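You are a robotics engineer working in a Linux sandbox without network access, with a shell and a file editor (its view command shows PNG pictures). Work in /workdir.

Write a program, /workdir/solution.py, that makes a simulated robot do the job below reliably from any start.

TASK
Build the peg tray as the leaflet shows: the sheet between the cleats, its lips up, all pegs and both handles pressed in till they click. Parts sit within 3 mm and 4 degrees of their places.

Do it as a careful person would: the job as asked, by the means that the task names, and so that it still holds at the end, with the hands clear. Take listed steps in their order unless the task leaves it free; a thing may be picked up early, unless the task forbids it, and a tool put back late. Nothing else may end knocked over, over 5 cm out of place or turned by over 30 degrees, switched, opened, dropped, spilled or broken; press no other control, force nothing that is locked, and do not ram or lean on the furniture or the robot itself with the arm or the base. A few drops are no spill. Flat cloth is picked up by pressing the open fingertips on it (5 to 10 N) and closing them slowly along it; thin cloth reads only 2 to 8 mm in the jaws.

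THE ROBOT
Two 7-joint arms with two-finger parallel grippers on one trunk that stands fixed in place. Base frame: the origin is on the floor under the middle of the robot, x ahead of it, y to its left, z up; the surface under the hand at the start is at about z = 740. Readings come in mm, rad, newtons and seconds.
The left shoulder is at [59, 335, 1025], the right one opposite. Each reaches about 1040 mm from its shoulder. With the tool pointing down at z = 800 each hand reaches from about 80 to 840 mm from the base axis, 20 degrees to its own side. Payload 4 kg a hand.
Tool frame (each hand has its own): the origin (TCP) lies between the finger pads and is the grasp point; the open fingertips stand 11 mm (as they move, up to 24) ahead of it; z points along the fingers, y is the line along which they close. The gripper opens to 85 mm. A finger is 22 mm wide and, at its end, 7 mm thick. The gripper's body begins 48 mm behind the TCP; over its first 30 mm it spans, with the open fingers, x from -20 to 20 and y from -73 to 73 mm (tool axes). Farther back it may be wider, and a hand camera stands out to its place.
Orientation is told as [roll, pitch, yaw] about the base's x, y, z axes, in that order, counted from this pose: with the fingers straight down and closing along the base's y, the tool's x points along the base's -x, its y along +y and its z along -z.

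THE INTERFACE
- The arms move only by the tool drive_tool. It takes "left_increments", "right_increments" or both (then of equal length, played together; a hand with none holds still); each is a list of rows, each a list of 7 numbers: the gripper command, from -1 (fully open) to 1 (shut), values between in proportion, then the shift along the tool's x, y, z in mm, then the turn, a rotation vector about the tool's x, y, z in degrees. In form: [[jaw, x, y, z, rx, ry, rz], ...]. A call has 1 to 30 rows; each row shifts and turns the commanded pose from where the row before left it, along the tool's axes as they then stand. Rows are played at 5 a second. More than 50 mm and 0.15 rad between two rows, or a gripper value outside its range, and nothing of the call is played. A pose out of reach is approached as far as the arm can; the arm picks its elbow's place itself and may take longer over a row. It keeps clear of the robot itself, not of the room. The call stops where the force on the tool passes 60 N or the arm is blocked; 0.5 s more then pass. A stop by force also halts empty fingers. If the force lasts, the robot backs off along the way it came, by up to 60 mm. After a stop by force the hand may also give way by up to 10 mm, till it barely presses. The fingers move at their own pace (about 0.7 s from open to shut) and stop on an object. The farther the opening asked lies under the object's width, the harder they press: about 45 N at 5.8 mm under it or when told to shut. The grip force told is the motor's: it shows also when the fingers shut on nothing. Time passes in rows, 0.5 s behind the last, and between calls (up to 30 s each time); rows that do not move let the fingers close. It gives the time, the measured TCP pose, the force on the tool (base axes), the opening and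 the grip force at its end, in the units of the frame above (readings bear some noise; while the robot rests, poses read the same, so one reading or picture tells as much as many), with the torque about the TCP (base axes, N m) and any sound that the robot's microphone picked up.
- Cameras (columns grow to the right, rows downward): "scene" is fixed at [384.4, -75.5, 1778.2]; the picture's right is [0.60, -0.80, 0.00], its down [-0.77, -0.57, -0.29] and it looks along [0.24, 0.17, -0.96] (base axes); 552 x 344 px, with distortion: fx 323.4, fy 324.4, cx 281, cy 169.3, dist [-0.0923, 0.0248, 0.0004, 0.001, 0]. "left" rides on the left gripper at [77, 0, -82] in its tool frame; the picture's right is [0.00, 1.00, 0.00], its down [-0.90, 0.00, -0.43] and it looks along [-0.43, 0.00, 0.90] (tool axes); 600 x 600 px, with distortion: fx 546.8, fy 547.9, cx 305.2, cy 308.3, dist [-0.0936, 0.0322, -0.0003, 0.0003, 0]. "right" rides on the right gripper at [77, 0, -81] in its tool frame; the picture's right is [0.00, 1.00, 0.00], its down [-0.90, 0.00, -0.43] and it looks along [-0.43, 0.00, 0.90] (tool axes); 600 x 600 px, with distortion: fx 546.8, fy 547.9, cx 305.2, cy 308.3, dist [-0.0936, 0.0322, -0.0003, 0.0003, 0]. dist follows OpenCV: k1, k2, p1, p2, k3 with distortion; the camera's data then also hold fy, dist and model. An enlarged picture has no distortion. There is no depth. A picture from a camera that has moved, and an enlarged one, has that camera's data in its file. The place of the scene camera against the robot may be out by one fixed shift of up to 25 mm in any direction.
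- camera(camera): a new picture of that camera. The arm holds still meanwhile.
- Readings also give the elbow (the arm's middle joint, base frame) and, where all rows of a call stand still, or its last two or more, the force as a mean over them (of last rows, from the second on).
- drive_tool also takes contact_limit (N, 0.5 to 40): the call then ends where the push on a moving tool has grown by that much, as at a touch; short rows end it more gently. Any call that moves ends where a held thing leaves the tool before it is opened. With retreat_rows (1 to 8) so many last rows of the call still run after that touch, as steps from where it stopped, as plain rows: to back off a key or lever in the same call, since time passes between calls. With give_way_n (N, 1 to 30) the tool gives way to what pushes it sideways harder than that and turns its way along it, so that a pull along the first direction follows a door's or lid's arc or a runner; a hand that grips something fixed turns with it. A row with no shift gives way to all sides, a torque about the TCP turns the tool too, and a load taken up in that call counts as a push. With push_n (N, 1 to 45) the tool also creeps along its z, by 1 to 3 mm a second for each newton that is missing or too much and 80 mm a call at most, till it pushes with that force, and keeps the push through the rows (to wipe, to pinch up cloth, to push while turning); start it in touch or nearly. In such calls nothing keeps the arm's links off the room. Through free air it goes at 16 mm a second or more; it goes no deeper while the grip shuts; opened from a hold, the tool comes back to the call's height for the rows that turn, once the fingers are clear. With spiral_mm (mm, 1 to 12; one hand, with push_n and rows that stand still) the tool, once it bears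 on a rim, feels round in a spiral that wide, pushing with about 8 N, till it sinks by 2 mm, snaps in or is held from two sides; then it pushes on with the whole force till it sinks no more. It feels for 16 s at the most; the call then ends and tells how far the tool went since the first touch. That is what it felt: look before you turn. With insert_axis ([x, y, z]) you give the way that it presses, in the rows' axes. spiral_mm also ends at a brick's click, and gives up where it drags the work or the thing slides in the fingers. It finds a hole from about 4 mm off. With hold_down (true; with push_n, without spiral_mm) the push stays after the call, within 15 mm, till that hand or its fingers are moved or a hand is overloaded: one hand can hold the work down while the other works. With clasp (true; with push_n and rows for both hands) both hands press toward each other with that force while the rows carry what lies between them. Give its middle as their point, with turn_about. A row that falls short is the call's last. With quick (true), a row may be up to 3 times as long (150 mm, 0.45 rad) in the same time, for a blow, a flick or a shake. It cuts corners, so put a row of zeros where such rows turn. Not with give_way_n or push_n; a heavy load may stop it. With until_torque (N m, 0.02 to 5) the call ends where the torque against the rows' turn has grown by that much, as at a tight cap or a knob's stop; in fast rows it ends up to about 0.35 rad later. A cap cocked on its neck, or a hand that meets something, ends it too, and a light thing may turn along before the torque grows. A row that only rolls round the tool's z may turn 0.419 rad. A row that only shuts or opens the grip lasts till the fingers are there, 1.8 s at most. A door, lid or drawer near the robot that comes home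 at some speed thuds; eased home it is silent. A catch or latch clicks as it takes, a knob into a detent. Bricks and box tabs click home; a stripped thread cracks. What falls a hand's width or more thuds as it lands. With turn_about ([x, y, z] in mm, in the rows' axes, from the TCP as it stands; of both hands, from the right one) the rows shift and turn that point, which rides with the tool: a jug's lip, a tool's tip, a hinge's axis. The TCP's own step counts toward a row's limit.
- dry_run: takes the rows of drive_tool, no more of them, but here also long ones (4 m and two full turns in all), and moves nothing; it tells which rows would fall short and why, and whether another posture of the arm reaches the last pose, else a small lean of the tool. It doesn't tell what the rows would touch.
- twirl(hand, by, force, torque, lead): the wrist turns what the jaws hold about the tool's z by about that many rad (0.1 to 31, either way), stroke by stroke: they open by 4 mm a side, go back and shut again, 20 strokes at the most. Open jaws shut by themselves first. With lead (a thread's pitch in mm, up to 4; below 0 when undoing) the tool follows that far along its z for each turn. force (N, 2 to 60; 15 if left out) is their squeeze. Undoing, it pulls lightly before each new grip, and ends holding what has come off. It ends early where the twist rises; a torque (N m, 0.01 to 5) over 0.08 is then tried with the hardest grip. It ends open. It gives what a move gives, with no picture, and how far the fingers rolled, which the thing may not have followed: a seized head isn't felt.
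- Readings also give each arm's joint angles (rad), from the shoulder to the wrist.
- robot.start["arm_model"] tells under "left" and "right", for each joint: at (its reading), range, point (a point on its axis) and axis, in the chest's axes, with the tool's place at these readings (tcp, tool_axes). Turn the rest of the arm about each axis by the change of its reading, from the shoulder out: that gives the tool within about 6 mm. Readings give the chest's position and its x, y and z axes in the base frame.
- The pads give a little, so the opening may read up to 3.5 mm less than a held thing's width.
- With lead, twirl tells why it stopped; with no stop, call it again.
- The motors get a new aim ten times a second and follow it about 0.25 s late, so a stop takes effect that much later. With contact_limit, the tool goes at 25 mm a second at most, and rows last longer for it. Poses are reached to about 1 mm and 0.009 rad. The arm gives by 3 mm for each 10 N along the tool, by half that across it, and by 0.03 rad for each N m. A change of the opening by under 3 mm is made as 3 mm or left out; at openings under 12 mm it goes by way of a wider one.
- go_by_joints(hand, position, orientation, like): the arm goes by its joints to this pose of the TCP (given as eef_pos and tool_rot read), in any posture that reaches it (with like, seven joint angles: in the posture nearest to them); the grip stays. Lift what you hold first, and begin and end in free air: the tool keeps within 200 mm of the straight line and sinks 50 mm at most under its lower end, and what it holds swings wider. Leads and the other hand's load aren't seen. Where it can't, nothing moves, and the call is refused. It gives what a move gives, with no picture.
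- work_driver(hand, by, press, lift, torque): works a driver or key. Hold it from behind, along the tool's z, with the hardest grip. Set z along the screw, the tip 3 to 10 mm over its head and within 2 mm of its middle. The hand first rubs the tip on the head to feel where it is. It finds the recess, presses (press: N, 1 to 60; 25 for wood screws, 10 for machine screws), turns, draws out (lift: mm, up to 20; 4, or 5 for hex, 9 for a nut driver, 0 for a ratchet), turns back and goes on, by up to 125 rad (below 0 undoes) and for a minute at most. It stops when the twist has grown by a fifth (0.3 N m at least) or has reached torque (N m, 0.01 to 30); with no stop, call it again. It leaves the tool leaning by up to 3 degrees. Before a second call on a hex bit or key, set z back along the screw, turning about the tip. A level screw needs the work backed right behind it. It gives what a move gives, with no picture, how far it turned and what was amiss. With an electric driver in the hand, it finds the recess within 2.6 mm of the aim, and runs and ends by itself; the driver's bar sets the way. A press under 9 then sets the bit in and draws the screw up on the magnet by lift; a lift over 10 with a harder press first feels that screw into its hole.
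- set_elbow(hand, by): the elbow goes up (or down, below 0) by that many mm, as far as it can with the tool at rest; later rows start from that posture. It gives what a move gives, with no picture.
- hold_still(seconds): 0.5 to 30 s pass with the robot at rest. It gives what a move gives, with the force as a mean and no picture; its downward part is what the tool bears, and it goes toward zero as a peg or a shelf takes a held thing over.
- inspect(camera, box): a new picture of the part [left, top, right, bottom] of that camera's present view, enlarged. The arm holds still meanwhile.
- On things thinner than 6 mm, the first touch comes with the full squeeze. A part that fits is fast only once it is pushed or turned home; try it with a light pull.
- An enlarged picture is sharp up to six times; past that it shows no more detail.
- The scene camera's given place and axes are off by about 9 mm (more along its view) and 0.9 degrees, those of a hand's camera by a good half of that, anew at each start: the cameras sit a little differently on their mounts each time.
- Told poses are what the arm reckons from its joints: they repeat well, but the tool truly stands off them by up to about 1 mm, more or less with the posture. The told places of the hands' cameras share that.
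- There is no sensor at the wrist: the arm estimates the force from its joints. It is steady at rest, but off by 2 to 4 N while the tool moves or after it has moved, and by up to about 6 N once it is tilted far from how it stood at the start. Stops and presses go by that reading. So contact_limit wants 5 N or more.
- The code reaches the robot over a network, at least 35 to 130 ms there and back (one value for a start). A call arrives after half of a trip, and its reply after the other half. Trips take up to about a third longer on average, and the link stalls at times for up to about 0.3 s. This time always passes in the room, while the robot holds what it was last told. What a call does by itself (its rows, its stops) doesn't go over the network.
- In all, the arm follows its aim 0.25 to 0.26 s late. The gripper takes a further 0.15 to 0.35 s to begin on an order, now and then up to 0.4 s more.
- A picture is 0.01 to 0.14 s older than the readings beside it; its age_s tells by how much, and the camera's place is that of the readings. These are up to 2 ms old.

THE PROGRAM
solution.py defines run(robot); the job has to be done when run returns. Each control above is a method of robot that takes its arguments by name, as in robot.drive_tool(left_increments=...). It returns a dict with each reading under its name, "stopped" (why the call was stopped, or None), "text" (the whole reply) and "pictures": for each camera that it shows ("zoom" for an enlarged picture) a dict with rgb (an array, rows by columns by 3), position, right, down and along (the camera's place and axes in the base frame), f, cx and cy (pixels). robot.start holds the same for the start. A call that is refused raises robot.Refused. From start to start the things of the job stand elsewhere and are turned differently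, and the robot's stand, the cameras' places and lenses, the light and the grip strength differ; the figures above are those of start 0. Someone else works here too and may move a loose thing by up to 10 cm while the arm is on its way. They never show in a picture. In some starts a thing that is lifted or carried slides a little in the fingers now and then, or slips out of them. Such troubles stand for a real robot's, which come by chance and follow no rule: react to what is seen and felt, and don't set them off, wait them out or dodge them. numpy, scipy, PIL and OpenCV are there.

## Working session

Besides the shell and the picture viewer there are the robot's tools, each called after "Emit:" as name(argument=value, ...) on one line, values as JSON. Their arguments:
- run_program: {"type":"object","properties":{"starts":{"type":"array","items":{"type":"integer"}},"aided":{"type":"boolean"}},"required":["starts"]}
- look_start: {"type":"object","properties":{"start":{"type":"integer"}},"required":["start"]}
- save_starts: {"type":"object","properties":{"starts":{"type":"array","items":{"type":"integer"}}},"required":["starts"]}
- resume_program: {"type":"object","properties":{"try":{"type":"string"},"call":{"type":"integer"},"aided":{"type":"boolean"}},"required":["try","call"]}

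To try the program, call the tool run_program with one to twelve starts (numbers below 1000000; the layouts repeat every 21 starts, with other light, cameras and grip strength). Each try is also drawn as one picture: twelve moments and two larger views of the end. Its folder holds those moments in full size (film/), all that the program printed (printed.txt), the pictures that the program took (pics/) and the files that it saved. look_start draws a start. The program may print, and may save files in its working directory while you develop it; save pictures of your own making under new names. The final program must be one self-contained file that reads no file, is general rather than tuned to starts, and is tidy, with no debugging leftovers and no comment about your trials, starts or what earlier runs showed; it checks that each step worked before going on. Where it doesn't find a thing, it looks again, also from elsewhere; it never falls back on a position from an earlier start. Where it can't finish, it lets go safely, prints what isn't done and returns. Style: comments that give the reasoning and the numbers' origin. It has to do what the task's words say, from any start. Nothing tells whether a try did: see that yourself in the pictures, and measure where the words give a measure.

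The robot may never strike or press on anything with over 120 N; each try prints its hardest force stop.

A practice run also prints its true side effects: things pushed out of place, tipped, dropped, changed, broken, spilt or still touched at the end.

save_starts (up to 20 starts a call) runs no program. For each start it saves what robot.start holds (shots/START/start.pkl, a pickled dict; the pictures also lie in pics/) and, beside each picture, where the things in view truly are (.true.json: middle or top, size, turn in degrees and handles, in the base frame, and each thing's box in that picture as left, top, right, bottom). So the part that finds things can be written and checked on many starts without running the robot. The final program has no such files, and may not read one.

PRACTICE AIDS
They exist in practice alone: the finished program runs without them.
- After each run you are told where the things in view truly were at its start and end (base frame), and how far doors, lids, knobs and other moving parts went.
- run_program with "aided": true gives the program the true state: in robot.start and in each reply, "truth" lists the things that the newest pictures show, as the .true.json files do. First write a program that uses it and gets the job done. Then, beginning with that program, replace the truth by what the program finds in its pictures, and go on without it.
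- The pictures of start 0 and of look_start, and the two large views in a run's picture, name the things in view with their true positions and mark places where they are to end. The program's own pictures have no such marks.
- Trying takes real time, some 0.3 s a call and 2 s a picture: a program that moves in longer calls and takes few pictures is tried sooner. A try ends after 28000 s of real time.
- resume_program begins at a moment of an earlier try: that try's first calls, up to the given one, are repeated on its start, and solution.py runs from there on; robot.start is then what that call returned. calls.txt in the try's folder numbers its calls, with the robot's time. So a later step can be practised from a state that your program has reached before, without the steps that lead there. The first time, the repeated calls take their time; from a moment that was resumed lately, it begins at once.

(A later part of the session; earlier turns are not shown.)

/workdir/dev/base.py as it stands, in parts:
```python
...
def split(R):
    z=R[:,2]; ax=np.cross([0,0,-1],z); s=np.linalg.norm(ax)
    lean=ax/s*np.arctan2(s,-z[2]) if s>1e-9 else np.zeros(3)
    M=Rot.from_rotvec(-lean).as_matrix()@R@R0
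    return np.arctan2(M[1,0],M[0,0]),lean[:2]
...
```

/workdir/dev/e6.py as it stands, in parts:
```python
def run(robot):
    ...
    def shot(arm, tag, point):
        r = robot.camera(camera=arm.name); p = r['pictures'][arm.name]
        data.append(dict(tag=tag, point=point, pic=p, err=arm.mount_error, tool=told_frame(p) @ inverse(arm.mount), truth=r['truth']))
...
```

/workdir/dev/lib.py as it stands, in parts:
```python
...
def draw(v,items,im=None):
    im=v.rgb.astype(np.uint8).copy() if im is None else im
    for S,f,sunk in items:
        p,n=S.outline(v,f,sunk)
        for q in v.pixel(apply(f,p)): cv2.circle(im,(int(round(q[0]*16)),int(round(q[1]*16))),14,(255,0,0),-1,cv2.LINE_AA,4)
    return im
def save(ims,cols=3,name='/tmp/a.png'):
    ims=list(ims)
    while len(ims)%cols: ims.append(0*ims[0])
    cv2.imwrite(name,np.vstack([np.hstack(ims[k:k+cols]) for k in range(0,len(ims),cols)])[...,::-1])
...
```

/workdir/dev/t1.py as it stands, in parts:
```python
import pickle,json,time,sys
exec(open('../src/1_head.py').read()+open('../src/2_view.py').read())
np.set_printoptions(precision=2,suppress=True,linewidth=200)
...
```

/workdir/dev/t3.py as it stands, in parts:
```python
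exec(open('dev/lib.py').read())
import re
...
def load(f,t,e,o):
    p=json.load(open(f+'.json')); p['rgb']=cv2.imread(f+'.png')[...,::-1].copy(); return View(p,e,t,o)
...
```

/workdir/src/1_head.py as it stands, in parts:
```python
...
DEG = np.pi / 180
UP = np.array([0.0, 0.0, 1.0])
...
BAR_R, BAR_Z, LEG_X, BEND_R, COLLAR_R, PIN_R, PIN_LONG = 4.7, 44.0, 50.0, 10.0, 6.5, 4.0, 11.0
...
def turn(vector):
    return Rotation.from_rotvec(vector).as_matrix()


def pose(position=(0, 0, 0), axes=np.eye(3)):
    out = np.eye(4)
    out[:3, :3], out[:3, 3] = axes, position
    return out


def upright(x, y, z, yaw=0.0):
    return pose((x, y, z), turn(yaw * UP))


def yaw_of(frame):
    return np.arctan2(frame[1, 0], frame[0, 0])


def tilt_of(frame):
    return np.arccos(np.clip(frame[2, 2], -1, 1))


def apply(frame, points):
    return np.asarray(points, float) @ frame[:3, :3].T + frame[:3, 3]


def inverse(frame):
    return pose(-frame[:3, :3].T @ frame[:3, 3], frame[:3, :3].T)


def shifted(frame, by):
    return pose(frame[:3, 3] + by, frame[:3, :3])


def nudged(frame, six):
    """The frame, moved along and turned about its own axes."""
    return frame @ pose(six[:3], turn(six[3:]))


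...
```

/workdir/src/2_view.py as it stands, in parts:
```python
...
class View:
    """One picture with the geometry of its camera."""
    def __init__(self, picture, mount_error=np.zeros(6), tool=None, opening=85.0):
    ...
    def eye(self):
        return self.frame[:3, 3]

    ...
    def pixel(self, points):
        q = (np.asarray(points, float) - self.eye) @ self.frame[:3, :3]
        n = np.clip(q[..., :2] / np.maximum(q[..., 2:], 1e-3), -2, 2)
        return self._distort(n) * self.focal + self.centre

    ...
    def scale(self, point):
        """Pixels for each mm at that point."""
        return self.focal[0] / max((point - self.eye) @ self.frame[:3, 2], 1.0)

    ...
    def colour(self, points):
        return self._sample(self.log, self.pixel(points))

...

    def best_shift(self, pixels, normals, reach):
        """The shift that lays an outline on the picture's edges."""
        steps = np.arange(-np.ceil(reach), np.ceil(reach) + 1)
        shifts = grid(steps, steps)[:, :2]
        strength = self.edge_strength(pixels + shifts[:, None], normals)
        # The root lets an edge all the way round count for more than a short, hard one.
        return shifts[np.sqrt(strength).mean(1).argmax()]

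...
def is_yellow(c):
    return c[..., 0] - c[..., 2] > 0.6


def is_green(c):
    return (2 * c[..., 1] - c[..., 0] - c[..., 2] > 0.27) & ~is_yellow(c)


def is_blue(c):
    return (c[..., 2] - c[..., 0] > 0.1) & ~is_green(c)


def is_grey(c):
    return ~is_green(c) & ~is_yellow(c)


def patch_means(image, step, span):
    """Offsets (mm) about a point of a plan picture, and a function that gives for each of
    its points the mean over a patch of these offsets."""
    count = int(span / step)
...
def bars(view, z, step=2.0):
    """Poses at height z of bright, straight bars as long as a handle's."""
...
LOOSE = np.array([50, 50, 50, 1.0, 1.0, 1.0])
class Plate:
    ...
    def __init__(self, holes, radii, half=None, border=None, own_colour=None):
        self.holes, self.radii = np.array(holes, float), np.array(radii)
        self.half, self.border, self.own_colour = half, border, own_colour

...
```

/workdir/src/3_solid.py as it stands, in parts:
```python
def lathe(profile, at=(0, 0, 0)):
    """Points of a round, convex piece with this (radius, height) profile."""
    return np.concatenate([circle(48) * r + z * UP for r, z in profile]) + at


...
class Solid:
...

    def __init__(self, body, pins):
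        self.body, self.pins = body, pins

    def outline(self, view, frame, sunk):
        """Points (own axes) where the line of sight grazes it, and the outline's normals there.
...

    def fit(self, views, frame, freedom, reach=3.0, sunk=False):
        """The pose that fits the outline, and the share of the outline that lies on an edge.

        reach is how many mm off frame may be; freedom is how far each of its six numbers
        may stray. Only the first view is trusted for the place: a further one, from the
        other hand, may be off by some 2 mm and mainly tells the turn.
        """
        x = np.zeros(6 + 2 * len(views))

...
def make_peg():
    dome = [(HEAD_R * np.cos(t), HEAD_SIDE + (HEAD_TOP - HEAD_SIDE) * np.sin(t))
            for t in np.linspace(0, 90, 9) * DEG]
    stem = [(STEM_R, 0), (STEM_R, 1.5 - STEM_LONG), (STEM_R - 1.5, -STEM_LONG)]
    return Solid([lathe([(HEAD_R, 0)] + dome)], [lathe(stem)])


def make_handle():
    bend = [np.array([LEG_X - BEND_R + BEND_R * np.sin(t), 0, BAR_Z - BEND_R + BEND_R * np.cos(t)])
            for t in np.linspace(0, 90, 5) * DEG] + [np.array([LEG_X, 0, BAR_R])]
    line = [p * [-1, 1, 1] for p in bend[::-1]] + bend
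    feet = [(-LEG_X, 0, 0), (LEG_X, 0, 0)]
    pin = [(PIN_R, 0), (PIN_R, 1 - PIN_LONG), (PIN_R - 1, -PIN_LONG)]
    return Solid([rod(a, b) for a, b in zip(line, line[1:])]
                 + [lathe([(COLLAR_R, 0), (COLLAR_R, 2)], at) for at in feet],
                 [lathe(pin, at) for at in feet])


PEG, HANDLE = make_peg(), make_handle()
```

```bash
cd /workdir; for s in 0 1 4 5 6 7 8 10; do echo == $s; grep -v calibrated runs/024_start$s/log.txt | cut -c1-150; done; cat > /tmp/v.py <<'E'
exec(open('dev/lib.py').read())
ims=[]
for s in (0,1,4,5,6,7,8,10):
    D=pickle.load(open(f'runs/024_start{s}/data.pkl','rb'))
    H=[d for d in D if 'handle' in d['tag']]
    for d in H[1::3]:
        im=np.ascontiguousarray(cv2.resize(np.array(d['pic']['rgb'])[50:550,50:550],(375,375),interpolation=cv2.INTER_AREA)); cv2.putText(im,f"{s} {d['point']['tilt']}",(5,20),0,.6,(255,0,255),2); ims.append(im)
save(ims,4)
E
python3 /tmp/v.py
```

```text
== 0
locating peg [631.0, 604.0, 758.0] 158 117.00 [737.0, 779.0]
locating peg [686.0, 539.0, 758.0] 180 104.00 [742.0, 775.0]
locating peg [641.0, 290.0, 769.0] 90 15.00 [752.0, 786.0]
carrying handle [757.0, 154.0, 760.0] 73 -126.00 [737.0, 784.0]
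locating peg [664.0, 144.0, 771.0] 127 149.00 [747.0, 795.0]
locating peg [608.0, -2.0, 753.0] 58 131.00 [732.0, 774.0]
locating peg [740.0, -10.0, 753.0] 90 76.00 [736.0, 770.0]
carrying handle [668.0, -154.0, 753.0] 75 -164.00 [737.0, 769.0]
== 1
locating peg [701.0, 577.0, 757.0] 127 -11.00 [735.0, 779.0]
locating peg [636.0, 540.0, 757.0] 127 23.00 [735.0, 779.0]
carrying handle [651.0, 287.0, 762.0] 92 97.00 [754.0, 769.0]
locating peg [675.0, 248.0, 772.0] 0 -53.00 [756.0, 789.0]
locating peg [699.0, 174.0, 772.0] 158 -93.00 [751.0, 793.0]
locating peg [532.0, 70.0, 753.0] 90 31.00 [737.0, 769.0]
locating peg [757.0, -2.0, 753.0] 90 88.00 [735.0, 771.0]
carrying handle [726.0, -99.0, 786.0] 0 -88.00 [756.0, 816.0]
== 4
locating peg [745.0, 749.0, 753.0] 90 -121.00 [735.0, 771.0]
locating peg [887.0, 505.0, 758.0] 158 -131.00 [737.0, 779.0]
locating peg [653.0, -153.0, 753.0] 90 102.00 [736.0, 770.0]
== 5
      NOTE [89 drive_tool 193.6] heard: thud, thud
locating peg [924.0, 439.0, 753.0] 58 -62.00 [729.0, 777.0]
locating peg [852.0, 432.0, 755.0] 90 -82.00 [737.0, 773.0]
locating peg [733.0, 107.0, 769.0] 58 -81.00 [745.0, 793.0]
carrying handle [896.0, 106.0, 766.0] 149 -174.00 [737.0, 795.0]
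locating peg [736.0, 59.0, 769.0] 90 -117.00 [752.0, 786.0]
carrying handle [696.0, -144.0, 746.0] 92 125.00 [738.0, 754.0]
locating peg [659.0, -158.0, 754.0] 104 -49.00 [732.0, 776.0]
== 6
locating peg [760.0, 617.0, 758.0] 158 18.00 [736.0, 780.0]
locating peg [733.0, 552.0, 758.0] 158 116.00 [737.0, 779.0]
locating peg [658.0, 236.0, 772.0] 158 -147.00 [750.0, 794.0]
locating peg [691.0, 172.0, 772.0] 180 -127.00 [756.0, 789.0]
locating peg [635.0, 57.0, 753.0] 90 106.00 [737.0, 768.0]
carrying handle [663.0, 50.0, 756.0] 92 10.00 [737.0, 775.0]
locating peg [602.0, -100.0, 770.0] 107 -80.00 [748.0, 793.0]
carrying handle [778.0, -160.0, 755.0] 114 133.00 [737.0, 773.0]
== 7
locating peg [705.0, 587.0, 755.0] 90 -7.00 [737.0, 773.0]
locating peg [759.0, 500.0, 757.0] 127 -161.00 [735.0, 779.0]
locating peg [750.0, 319.0, 769.0] 90 89.00 [751.0, 787.0]
locating peg [776.0, 262.0, 772.0] 157 108.00 [750.0, 794.0]
carrying handle [604.0, 252.0, 762.0] 92 154.00 [754.0, 769.0]
locating peg [582.0, 159.0, 756.0] 158 116.00 [735.0, 777.0]
locating peg [655.0, -95.0, 753.0] 58 -57.00 [730.0, 776.0]
carrying handle [832.0, -170.0, 746.0] 92 129.00 [738.0, 753.0]
== 8
locating peg [738.0, 641.0, 755.0] 90 -131.00 [738.0, 772.0]
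locating peg [865.0, 506.0, 753.0] 76 160.00 [734.0, 772.0]
locating peg [757.0, 186.0, 769.0] 90 -86.00 [751.0, 787.0]
locating peg [792.0, 132.0, 772.0] 158 -105.00 [750.0, 794.0]
carrying handle [689.0, 55.0, 759.0] 125 84.00 [737.0, 782.0]
locating peg [756.0, -31.0, 753.0] 90 -32.00 [736.0, 770.0]
carrying handle [792.0, -113.0, 762.0] 92 134.00 [754.0, 769.0]
locating peg [695.0, -270.0, 753.0] 58 81.00 [730.0, 776.0]
== 10
locating peg [752.0, 423.0, 758.0] 158 -82.00 [736.0, 780.0]
locating peg [648.0, 421.0, 755.0] 90 -82.00 [738.0, 772.0]
locating peg [710.0, 151.0, 769.0] 90 -108.00 [753.0, 785.0]
locating peg [709.0, 69.0, 769.0] 90 -94.00 [751.0, 787.0]
carrying handle [858.0, 68.0, 755.0] 114 -10.00 [737.0, 773.0]
locating peg [682.0, -40.0, 753.0] 90 -125.00 [734.0, 771.0]
locating peg [656.0, -55.0, 753.0] 90 -139.00 [739.0, 767.0]
carrying handle [730.0, -172.0, 786.0] 0 -85.00 [756.0, 816.0]
```

View /tmp/a.png

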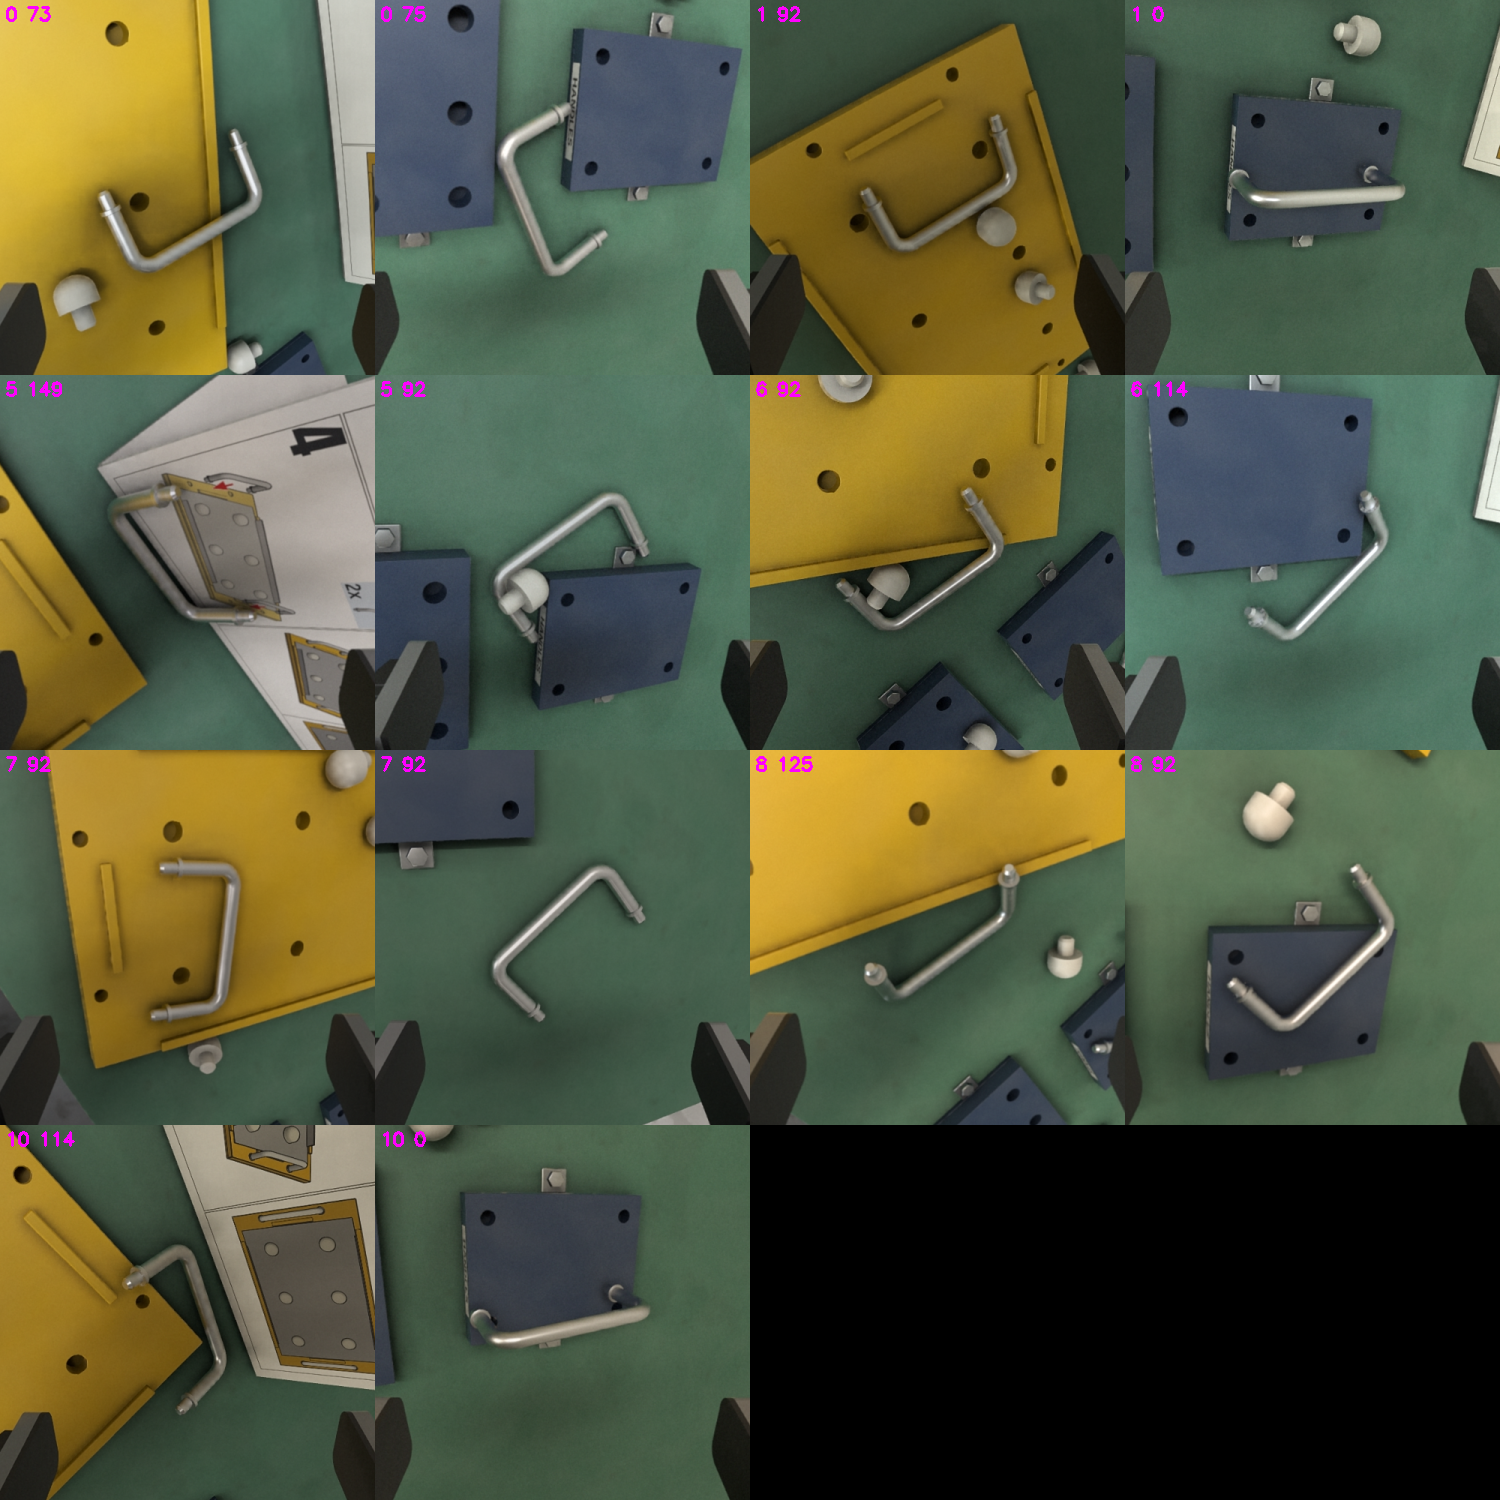

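```bash
cd /workdir; cat > /tmp/v.py <<'E'
exec(open('dev/lib.py').read())
ims=[]
for s,(px,py) in ((0,(580,-100)),(8,(630,-150))):
    D=pickle.load(open(f'runs/024_start{s}/data.pkl','rb')); d=D[0]
    v=View(d['pic'],d['err'],d['tool'])
    x,y=np.meshgrid(np.arange(-90,270,.5)+px,np.arange(-130,130,.5)+py)
    p=v.pixel(np.stack([x,y,0*x+757],-1)).astype(np.float32)
    im=cv2.remap(v.rgb,p[...,0],p[...,1],cv2.INTER_CUBIC).clip(0,255).astype(np.uint8)
    for k in range(-90,270,10): cv2.line(im,((k+90)*2,0),((k+90)*2,14 if k%50==0 else 6),(255,0,255)); 
    for k in range(-130,130,10): cv2.line(im,(0,(k+130)*2),(14 if k%50==0 else 6,(k+130)*2),(255,0,255))
    b=(v.colour(np.stack([x,y,0*x+757],-1))); m=(b[...,2]-b[...,0]>0.15)&~is_green(b)
    n,l,st,_=cv2.connectedComponentsWithStats(cv2.morphologyEx(m.astype(np.uint8),cv2.MORPH_OPEN,np.ones((9,9))))
    for q in st[1:]:
        if q[4]>3000: print(s,'x',q[0]/2-90+px,(q[0]+q[2])/2-90+px,'y',q[1]/2-130+py,(q[1]+q[3])/2-130+py)
    ims.append(im)
for s in (0,7):
    st=pickle.load(open(f'shots/{s}/start.pkl','rb')); v=View(st['pictures']['scene'])
    x,y=np.meshgrid(np.arange(400,1200,800/520),np.arange(-700,1100,2.5),indexing='ij')
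    p=v.pixel(np.stack([x,y,0*x+740],-1)).astype(np.float32)
    im=cv2.remap(v.rgb,p[...,0],p[...,1],cv2.INTER_CUBIC).clip(0,255).astype(np.uint8)[:520,:720]
    for k in range(-700,1100,100): cv2.putText(im,str(k),(int((k+700)/2.5),12),0,.3,(255,0,255))
    for k in range(400,1200,100): cv2.putText(im,str(k),(0,int((k-400)*520/800)),0,.3,(255,0,255))
    ims.append(im)
save(ims,2)
E
python3 /tmp/v.py
```

```text
0 x 534.5 627.0 y -170.0 -33.0
0 x 676.0 805.0 y -151.5 -49.5
8 x 599.0 675.0 y -218.0 -130.0
8 x 762.5 853.0 y -199.5 -153.0
8 x 758.0 797.0 y -131.0 -101.5
```

View /tmp/a.png

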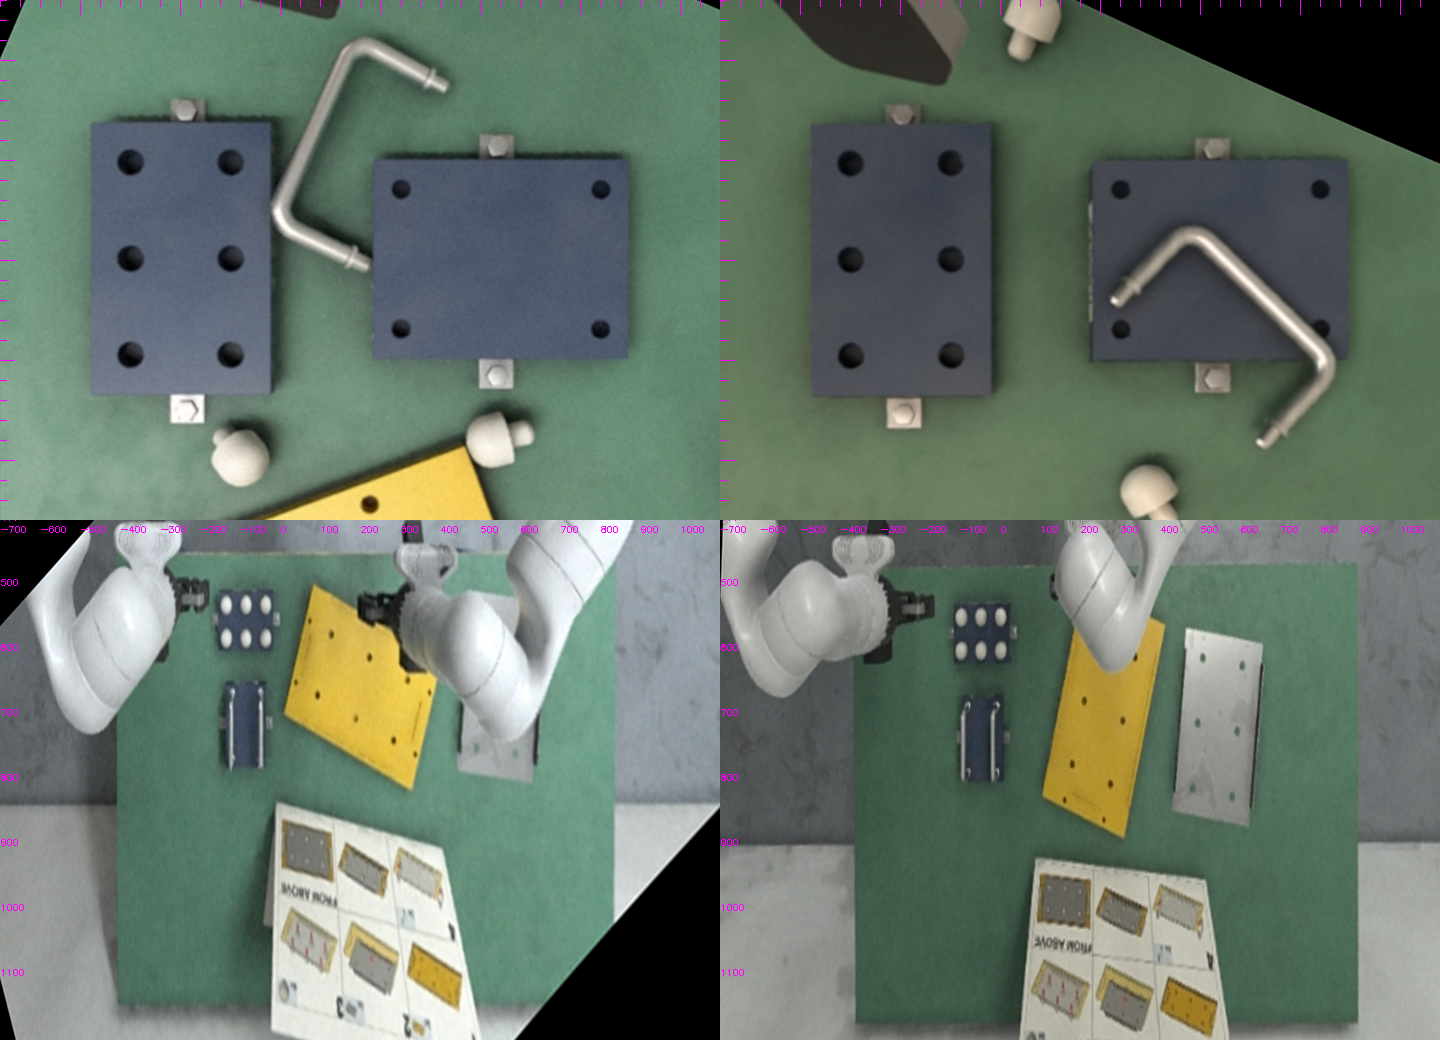

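```bash
cd /workdir; cp -r src src_v1; python3 - <<'E'
import re
p='src/1_head.py'; s=open(p).read()
s=s.replace('''def pose(position=(0, 0, 0), axes=np.eye(3)):
    out = np.eye(4)
    out[:3, :3], out[:3, 3] = axes, position
    return out
''','''def pose(position=(0, 0, 0), axes=np.eye(3)):
    """One pose, or a stack of them; so too in shifted, nudged and apply."""
    out = np.zeros(np.broadcast_shapes(np.shape(position)[:-1], np.shape(axes)[:-2]) + (4, 4))
    out[..., :3, :3], out[..., :3, 3], out[..., 3, 3] = axes, position, 1
    return out


def turned(axis, angles):
    """Poses that are turned by these angles about x (0), y (1) or z (2)."""
    return pose(axes=turn(np.multiply.outer(angles, np.eye(3)[axis])))


def chained(*stacks):
    """Every product of one pose from each stack."""
    out = np.eye(4)[None]
    for stack in stacks:
        out = (out[:, None] @ np.reshape(stack, (-1, 4, 4))).reshape(-1, 4, 4)
    return out
''')
s=s.replace('''    return np.asarray(points, float) @ frame[:3, :3].T + frame[:3, 3]
''','''    origin = frame[:3, 3] if frame.ndim == 2 else frame[:, None, :3, 3]
    return np.asarray(points, float) @ np.swapaxes(frame[..., :3, :3], -1, -2) + origin
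''')
s=s.replace('''    return pose(frame[:3, 3] + by, frame[:3, :3])''','''    return pose(frame[..., :3, 3] + by, frame[..., :3, :3])''')
s=s.replace('''    return frame @ pose(six[:3], turn(six[3:]))''','''    six = np.asarray(six, float)
    return frame @ pose(six[..., :3], turn(six[..., 3:]))''')
open(p,'w').write(s)

p='src/2_view.py'; s=open(p).read()
s=s.replace('''    def best_shift(self''','''    def contrast(self, pixels, normals, across):
        """0 to 1: how well each point of an outline parts something grey from its ground.
        The colours are taken so many pixels to both sides, which is also how far it may be off."""
        def near(px):
            col, row = np.moveaxis(np.clip(px + 0.5, 0, self.size - 1).astype(int), -1, 0)
            return self.log[row, col]

        inner = near(pixels - across * normals)
        change = np.linalg.norm(inner - near(pixels + across * normals), axis=-1)
        return change / (change + 0.3) * np.where(is_metal(inner), 1, 0.3)

    def best_shift(self''')
s=s.replace('''def is_grey(c):
    return ~is_green(c) & ~is_yellow(c)
''','''def is_grey(c):
    return ~is_green(c) & ~is_yellow(c)


def is_metal(c):
    return is_grey(c) & ~is_blue(c)
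''')
open(p,'w').write(s)

p='src/3_solid.py'; s=open(p).read()
s=s.replace('''    def fit(self, views, frame, freedom, reach=3.0, sunk=False):''','''    def match(self, views, frame, tries, across, sunk=False):
        """How well the outline that it has at frame lies on edges at each of these like poses."""
        scores = []
        for view in views:
            points, normals = self.outline(view, frame, sunk)
            some = slice(None, None, 1 + len(points) // 60)
            if len(points):
                scores.append(view.contrast(view.pixel(apply(tries, points[some])), normals[some],
                                            across * view.scale(frame[:3, 3])).mean(1))
        return np.mean(scores, 0) if scores else np.zeros(len(tries))

    def search(self, views, frames, axes, spread, freedom):
        """The best fit and its share, from rough poses that may be off by spread (along and about
        these axes, through its middle). Random tries close in; the worse half drops out each round."""
        chance = np.random.default_rng(0)
        for across in (3.0, 2.4, 1.8, 1.3, 1.0):
            best = []
            for frame in frames:
                pivot = pose(apply(frame, self.middle), axes)
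                steps = chance.normal(size=(max(300, 4000 // len(frames)), 6)) * spread
                steps[0] = 0
                tries = nudged(pivot, steps) @ inverse(pivot) @ frame
                scores = self.match(views, frame, tries, across)
                best.append((scores.max(), tries[scores.argmax()]))
            frames = [f for _, f in sorted(best, key=lambda b: -b[0])[:max(3, len(best) // 2)]]
            spread = 0.55 * np.asarray(spread)
        return max((self.fit(views, f, freedom, 1.5) for f in frames[:3]), key=lambda fit: fit[1])

    def fit(self, views, frame, freedom, reach=3.0, sunk=False):''')
s=s.replace('''    def __init__(self, body, pins):
        self.body, self.pins = body, pins''','''    def __init__(self, body, pins, middle):
        self.body, self.pins, self.middle = body, pins, middle * UP''')
s=s.replace("[lathe(stem)])","[lathe(stem)], 8)").replace("[lathe(pin, at) for at in feet])","[lathe(pin, at) for at in feet], BAR_Z)")
open(p,'w').write(s)
E
cat > dev/t4.py <<'E'
exec(open('dev/lib.py').read())
def attitudes(kind, yaw):
    if kind is PEG:
        return np.concatenate([chained(turned(2,np.linspace(0,2*np.pi,n,endpoint=False)),turned(1,t*DEG)) for t,n in ((0,1),(30,5),(58,9),(90,10),(127,8),(158,4),(180,1))])
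    return chained(turned(2,yaw),turned(0,np.arange(0,360,24)*DEG))
ims=[]; which=sys.argv[1]
for s in map(int,sys.argv[2].split(',')):
    D=pickle.load(open(f'runs/024_start{s}/data.pkl','rb'))[3:]
    for k in range(0,len(D),3):
        t=D[k]['point']; kind=PEG if 'peg' in t['name'] else HANDLE
        if which not in t['name']: continue
        V=[View(d['pic'],d['err'],d['tool']) for d in D[k:k+3]]
        t0=time.time()
        if kind is PEG:
            cands=[upright(*(np.array(t['centre'][:2])+[2,-2]),762)]
        else:
            cands=[b for b in bars(V[0],762) if np.linalg.norm(b[:2,3]-t['centre'][:2])<45][:2]
        res=[]
        for c in cands:
            fr=pose(c[:3,3])@attitudes(kind,yaw_of(c))@pose(-kind.middle)
            sp=[4,4,10,.2,.2,.2] if kind is PEG else [7,3,12,.15,.2,.04]
            res.append(kind.search(V,fr,c[:3,:3],sp,LOOSE))
        if not res: print(s,'no cand',t['centre']); continue
        f,sh=max(res,key=lambda r:r[1])
        c=apply(f,[0,0,3.5 if kind is PEG else 19]); 
        print(s,t['centre'],t['tilt'],'| err',c-t['centre'],'tilt %.0f share %.2f  %.1fs'%(tilt_of(f)/DEG,sh,time.time()-t0),len(cands),'BAD' if np.linalg.norm(c-t['centre'])>2.5 or abs(tilt_of(f)/DEG-t['tilt'])>5 else '')
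        p=V[0].pixel(c).astype(int); r=60 if kind is PEG else 150; p=np.clip(p,r,600-r)
        ims.append(cv2.resize(draw(V[0],[(kind,f,False)])[p[1]-r:p[1]+r,p[0]-r:p[0]+r],(240,240) if kind is PEG else (360,360)))
save(ims,6 if which=='peg' else 4,'/tmp/%s.png'%which)
E
(python3 dev/t4.py peg 0,1,4,5,6,7,8,10 > /tmp/p.txt 2>&1 &  python3 dev/t4.py handle 0,1,5,6,7,8,10 > /tmp/h.txt 2>&1; wait); cat /tmp/p.txt /tmp/h.txt
```

```text
0 [631.0, 604.0, 758.0] 158 | err [ 0.72 -1.92 -0.03] tilt 159 share 0.70  2.2s 1 
0 [686.0, 539.0, 758.0] 180 | err [-0.35 -2.48  1.34] tilt 173 share 0.69  7.0s 1 BAD
0 [641.0, 290.0, 769.0] 90 | err [ 0.17 -1.4  -0.21] tilt 90 share 0.84  4.9s 1 
0 [664.0, 144.0, 771.0] 127 | err [-0.26 -2.64 -0.79] tilt 129 share 0.81  6.3s 1 BAD
0 [608.0, -2.0, 753.0] 58 | err [-1.36 -1.3  -1.61] tilt 55 share 0.82  4.4s 1 
0 [740.0, -10.0, 753.0] 90 | err [ 0.16 -0.07  0.55] tilt 89 share 0.82  2.5s 1 
1 [701.0, 577.0, 757.0] 127 | err [-0.72 -0.31 -2.42] tilt 127 share 0.78  3.7s 1 BAD
1 [636.0, 540.0, 757.0] 127 | err [-1.36 -0.28 -2.61] tilt 129 share 0.86  4.4s 1 BAD
1 [675.0, 248.0, 772.0] 0 | err [-0.45 -0.58  7.81] tilt 178 share 0.90  3.3s 1 BAD
1 [699.0, 174.0, 772.0] 158 | err [-1.04 -0.42 -0.27] tilt 160 share 0.90  4.1s 1 
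1 [532.0, 70.0, 753.0] 90 | err [-1.    0.11 -0.55] tilt 91 share 0.83  35.8s 1 
1 [757.0, -2.0, 753.0] 90 | err [-0.75 -0.14 -0.84] tilt 91 share 0.87  2.5s 1 
4 [745.0, 749.0, 753.0] 90 | err [-0.14 -0.78 -0.99] tilt 90 share 0.86  2.5s 1 
4 [887.0, 505.0, 758.0] 158 | err [-0.53 -0.25 -1.57] tilt 159 share 0.76  3.9s 1 
4 [653.0, -153.0, 753.0] 90 | err [-1.23 -0.21  0.5 ] tilt 90 share 0.78  5.5s 1 
5 [924.0, 439.0, 753.0] 58 | err [ 0.96 -0.55 -1.56] tilt 54 share 0.90  2.3s 1 
5 [852.0, 432.0, 755.0] 90 | err [-2.5  -3.45 -1.68] tilt 38 share 0.52  1.2s 1 BAD
5 [733.0, 107.0, 769.0] 58 | err [ 0.72 -1.33 -1.37] tilt 55 share 0.86  3.4s 1 
5 [736.0, 59.0, 769.0] 90 | err [-0.07 -1.25  1.21] tilt 89 share 0.78  7.2s 1 
5 [659.0, -158.0, 754.0] 104 | err [-0.53 -0.37  3.13] tilt 127 share 0.54  7.6s 1 BAD
6 [760.0, 617.0, 758.0] 158 | err [-1.03 -0.02 -5.25] tilt 12 share 0.60  5.0s 1 BAD
6 [733.0, 552.0, 758.0] 158 | err [-0.75 -0.15  2.13] tilt 147 share 0.59  5.4s 1 BAD
6 [658.0, 236.0, 772.0] 158 | err [-1.23  0.27  0.15] tilt 158 share 0.92  2.5s 1 
6 [691.0, 172.0, 772.0] 180 | err [0.01 0.45 2.39] tilt 175 share 0.90  4.1s 1 
6 [635.0, 57.0, 753.0] 90 | err [-0.49  0.5  -0.21] tilt 90 share 0.81  9.7s 1 
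6 [602.0, -100.0, 770.0] 107 | err [-1.16  0.39 -0.56] tilt 109 share 0.83  5.7s 1 
7 [705.0, 587.0, 755.0] 90 | err [-0.11 -1.91  4.03] tilt 163 share 0.55  3.8s 1 BAD
7 [759.0, 500.0, 757.0] 127 | err [ 0.45  1.12 -4.28] tilt 128 share 0.58  6.3s 1 BAD
7 [750.0, 319.0, 769.0] 90 | err [0.41 1.32 0.95] tilt 89 share 0.87  9.9s 1 
7 [776.0, 262.0, 772.0] 157 | err [0.56 1.15 1.01] tilt 160 share 0.90  3.7s 1 
7 [582.0, 159.0, 756.0] 158 | err [-0.78  1.07  1.76] tilt 158 share 0.77  1.9s 1 
7 [655.0, -95.0, 753.0] 58 | err [-0.66  0.88 -1.52] tilt 55 share 0.91  2.9s 1 
8 [738.0, 641.0, 755.0] 90 | err [ 4.96 -4.64 -4.02] tilt 24 share 0.50  2.5s 1 BAD
8 [865.0, 506.0, 753.0] 76 | err [ 0.41 -0.8  -1.73] tilt 75 share 0.66  2.0s 1 
8 [757.0, 186.0, 769.0] 90 | err [-0.06 -0.67  1.2 ] tilt 89 share 0.81  7.9s 1 
8 [792.0, 132.0, 772.0] 158 | err [ 0.53 -0.32  0.89] tilt 160 share 0.82  4.0s 1 
8 [756.0, -31.0, 753.0] 90 | err [0.15 0.18 0.06] tilt 89 share 0.79  3.5s 1 
8 [695.0, -270.0, 753.0] 58 | err [ 0.25  0.1  -1.28] tilt 56 share 0.86  2.3s 1 
10 [752.0, 423.0, 758.0] 158 | err [ 1.28 -0.68 -8.74] tilt 44 share 0.57  2.0s 1 BAD
10 [648.0, 421.0, 755.0] 90 | err [ 0.63 -0.29 -4.3 ] tilt 88 share 0.49  2.8s 1 BAD
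10 [710.0, 151.0, 769.0] 90 | err [ 0.4   0.83 -0.62] tilt 89 share 0.86  3.6s 1 
10 [709.0, 69.0, 769.0] 90 | err [ 0.46  0.73 -0.42] tilt 89 share 0.84  3.2s 1 
10 [682.0, -40.0, 753.0] 90 | err [-0.25 -0.   -0.92] tilt 91 share 0.83  2.8s 1 
10 [656.0, -55.0, 753.0] 90 | err [ 0.22 -0.33 -0.36] tilt 90 share 0.83  3.0s 1 
0 [757.0, 154.0, 760.0] 73 | err [ 20.79 -41.62 -14.81] tilt 35 share 0.17  4.6s 1 BAD
0 [668.0, -154.0, 753.0] 75 | err [ 0.95 -1.2  -1.31] tilt 74 share 0.50  3.7s 1 
1 no cand [651.0, 287.0, 762.0]
1 [726.0, -99.0, 786.0] 0 | err [-0.    9.86 -1.23] tilt 23 share 0.45  5.7s 1 BAD
5 [896.0, 106.0, 766.0] 149 | err [ -1.11  -0.55 -40.95] tilt 26 share 0.49  5.2s 1 BAD
5 [696.0, -144.0, 746.0] 92 | err [ 1.29 -1.14 -4.88] tilt 92 share 0.49  5.2s 1 BAD
6 [663.0, 50.0, 756.0] 92 | err [-0.03 -0.69 -1.88] tilt 96 share 0.60  4.9s 1 
6 [778.0, -160.0, 755.0] 114 | err [-0.69 -0.03 -2.01] tilt 115 share 0.51  6.1s 2 
7 no cand [604.0, 252.0, 762.0]
7 [832.0, -170.0, 746.0] 92 | err [ 0.82  1.33 -4.11] tilt 93 share 0.51  3.8s 1 BAD
8 [689.0, 55.0, 759.0] 125 | err [ 0.12  0.02 -0.78] tilt 125 share 0.50  4.8s 1 
8 [792.0, -113.0, 762.0] 92 | err [ 0.32 -0.5  -1.53] tilt 93 share 0.61  4.1s 1 
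10 [858.0, 68.0, 755.0] 114 | err [ 0.18  0.54 -1.05] tilt 114 share 0.62  3.9s 1 
10 [730.0, -172.0, 786.0] 0 | err [ 0.07 -0.89 -5.05] tilt 0 share 0.52  6.1s 2 BAD
```

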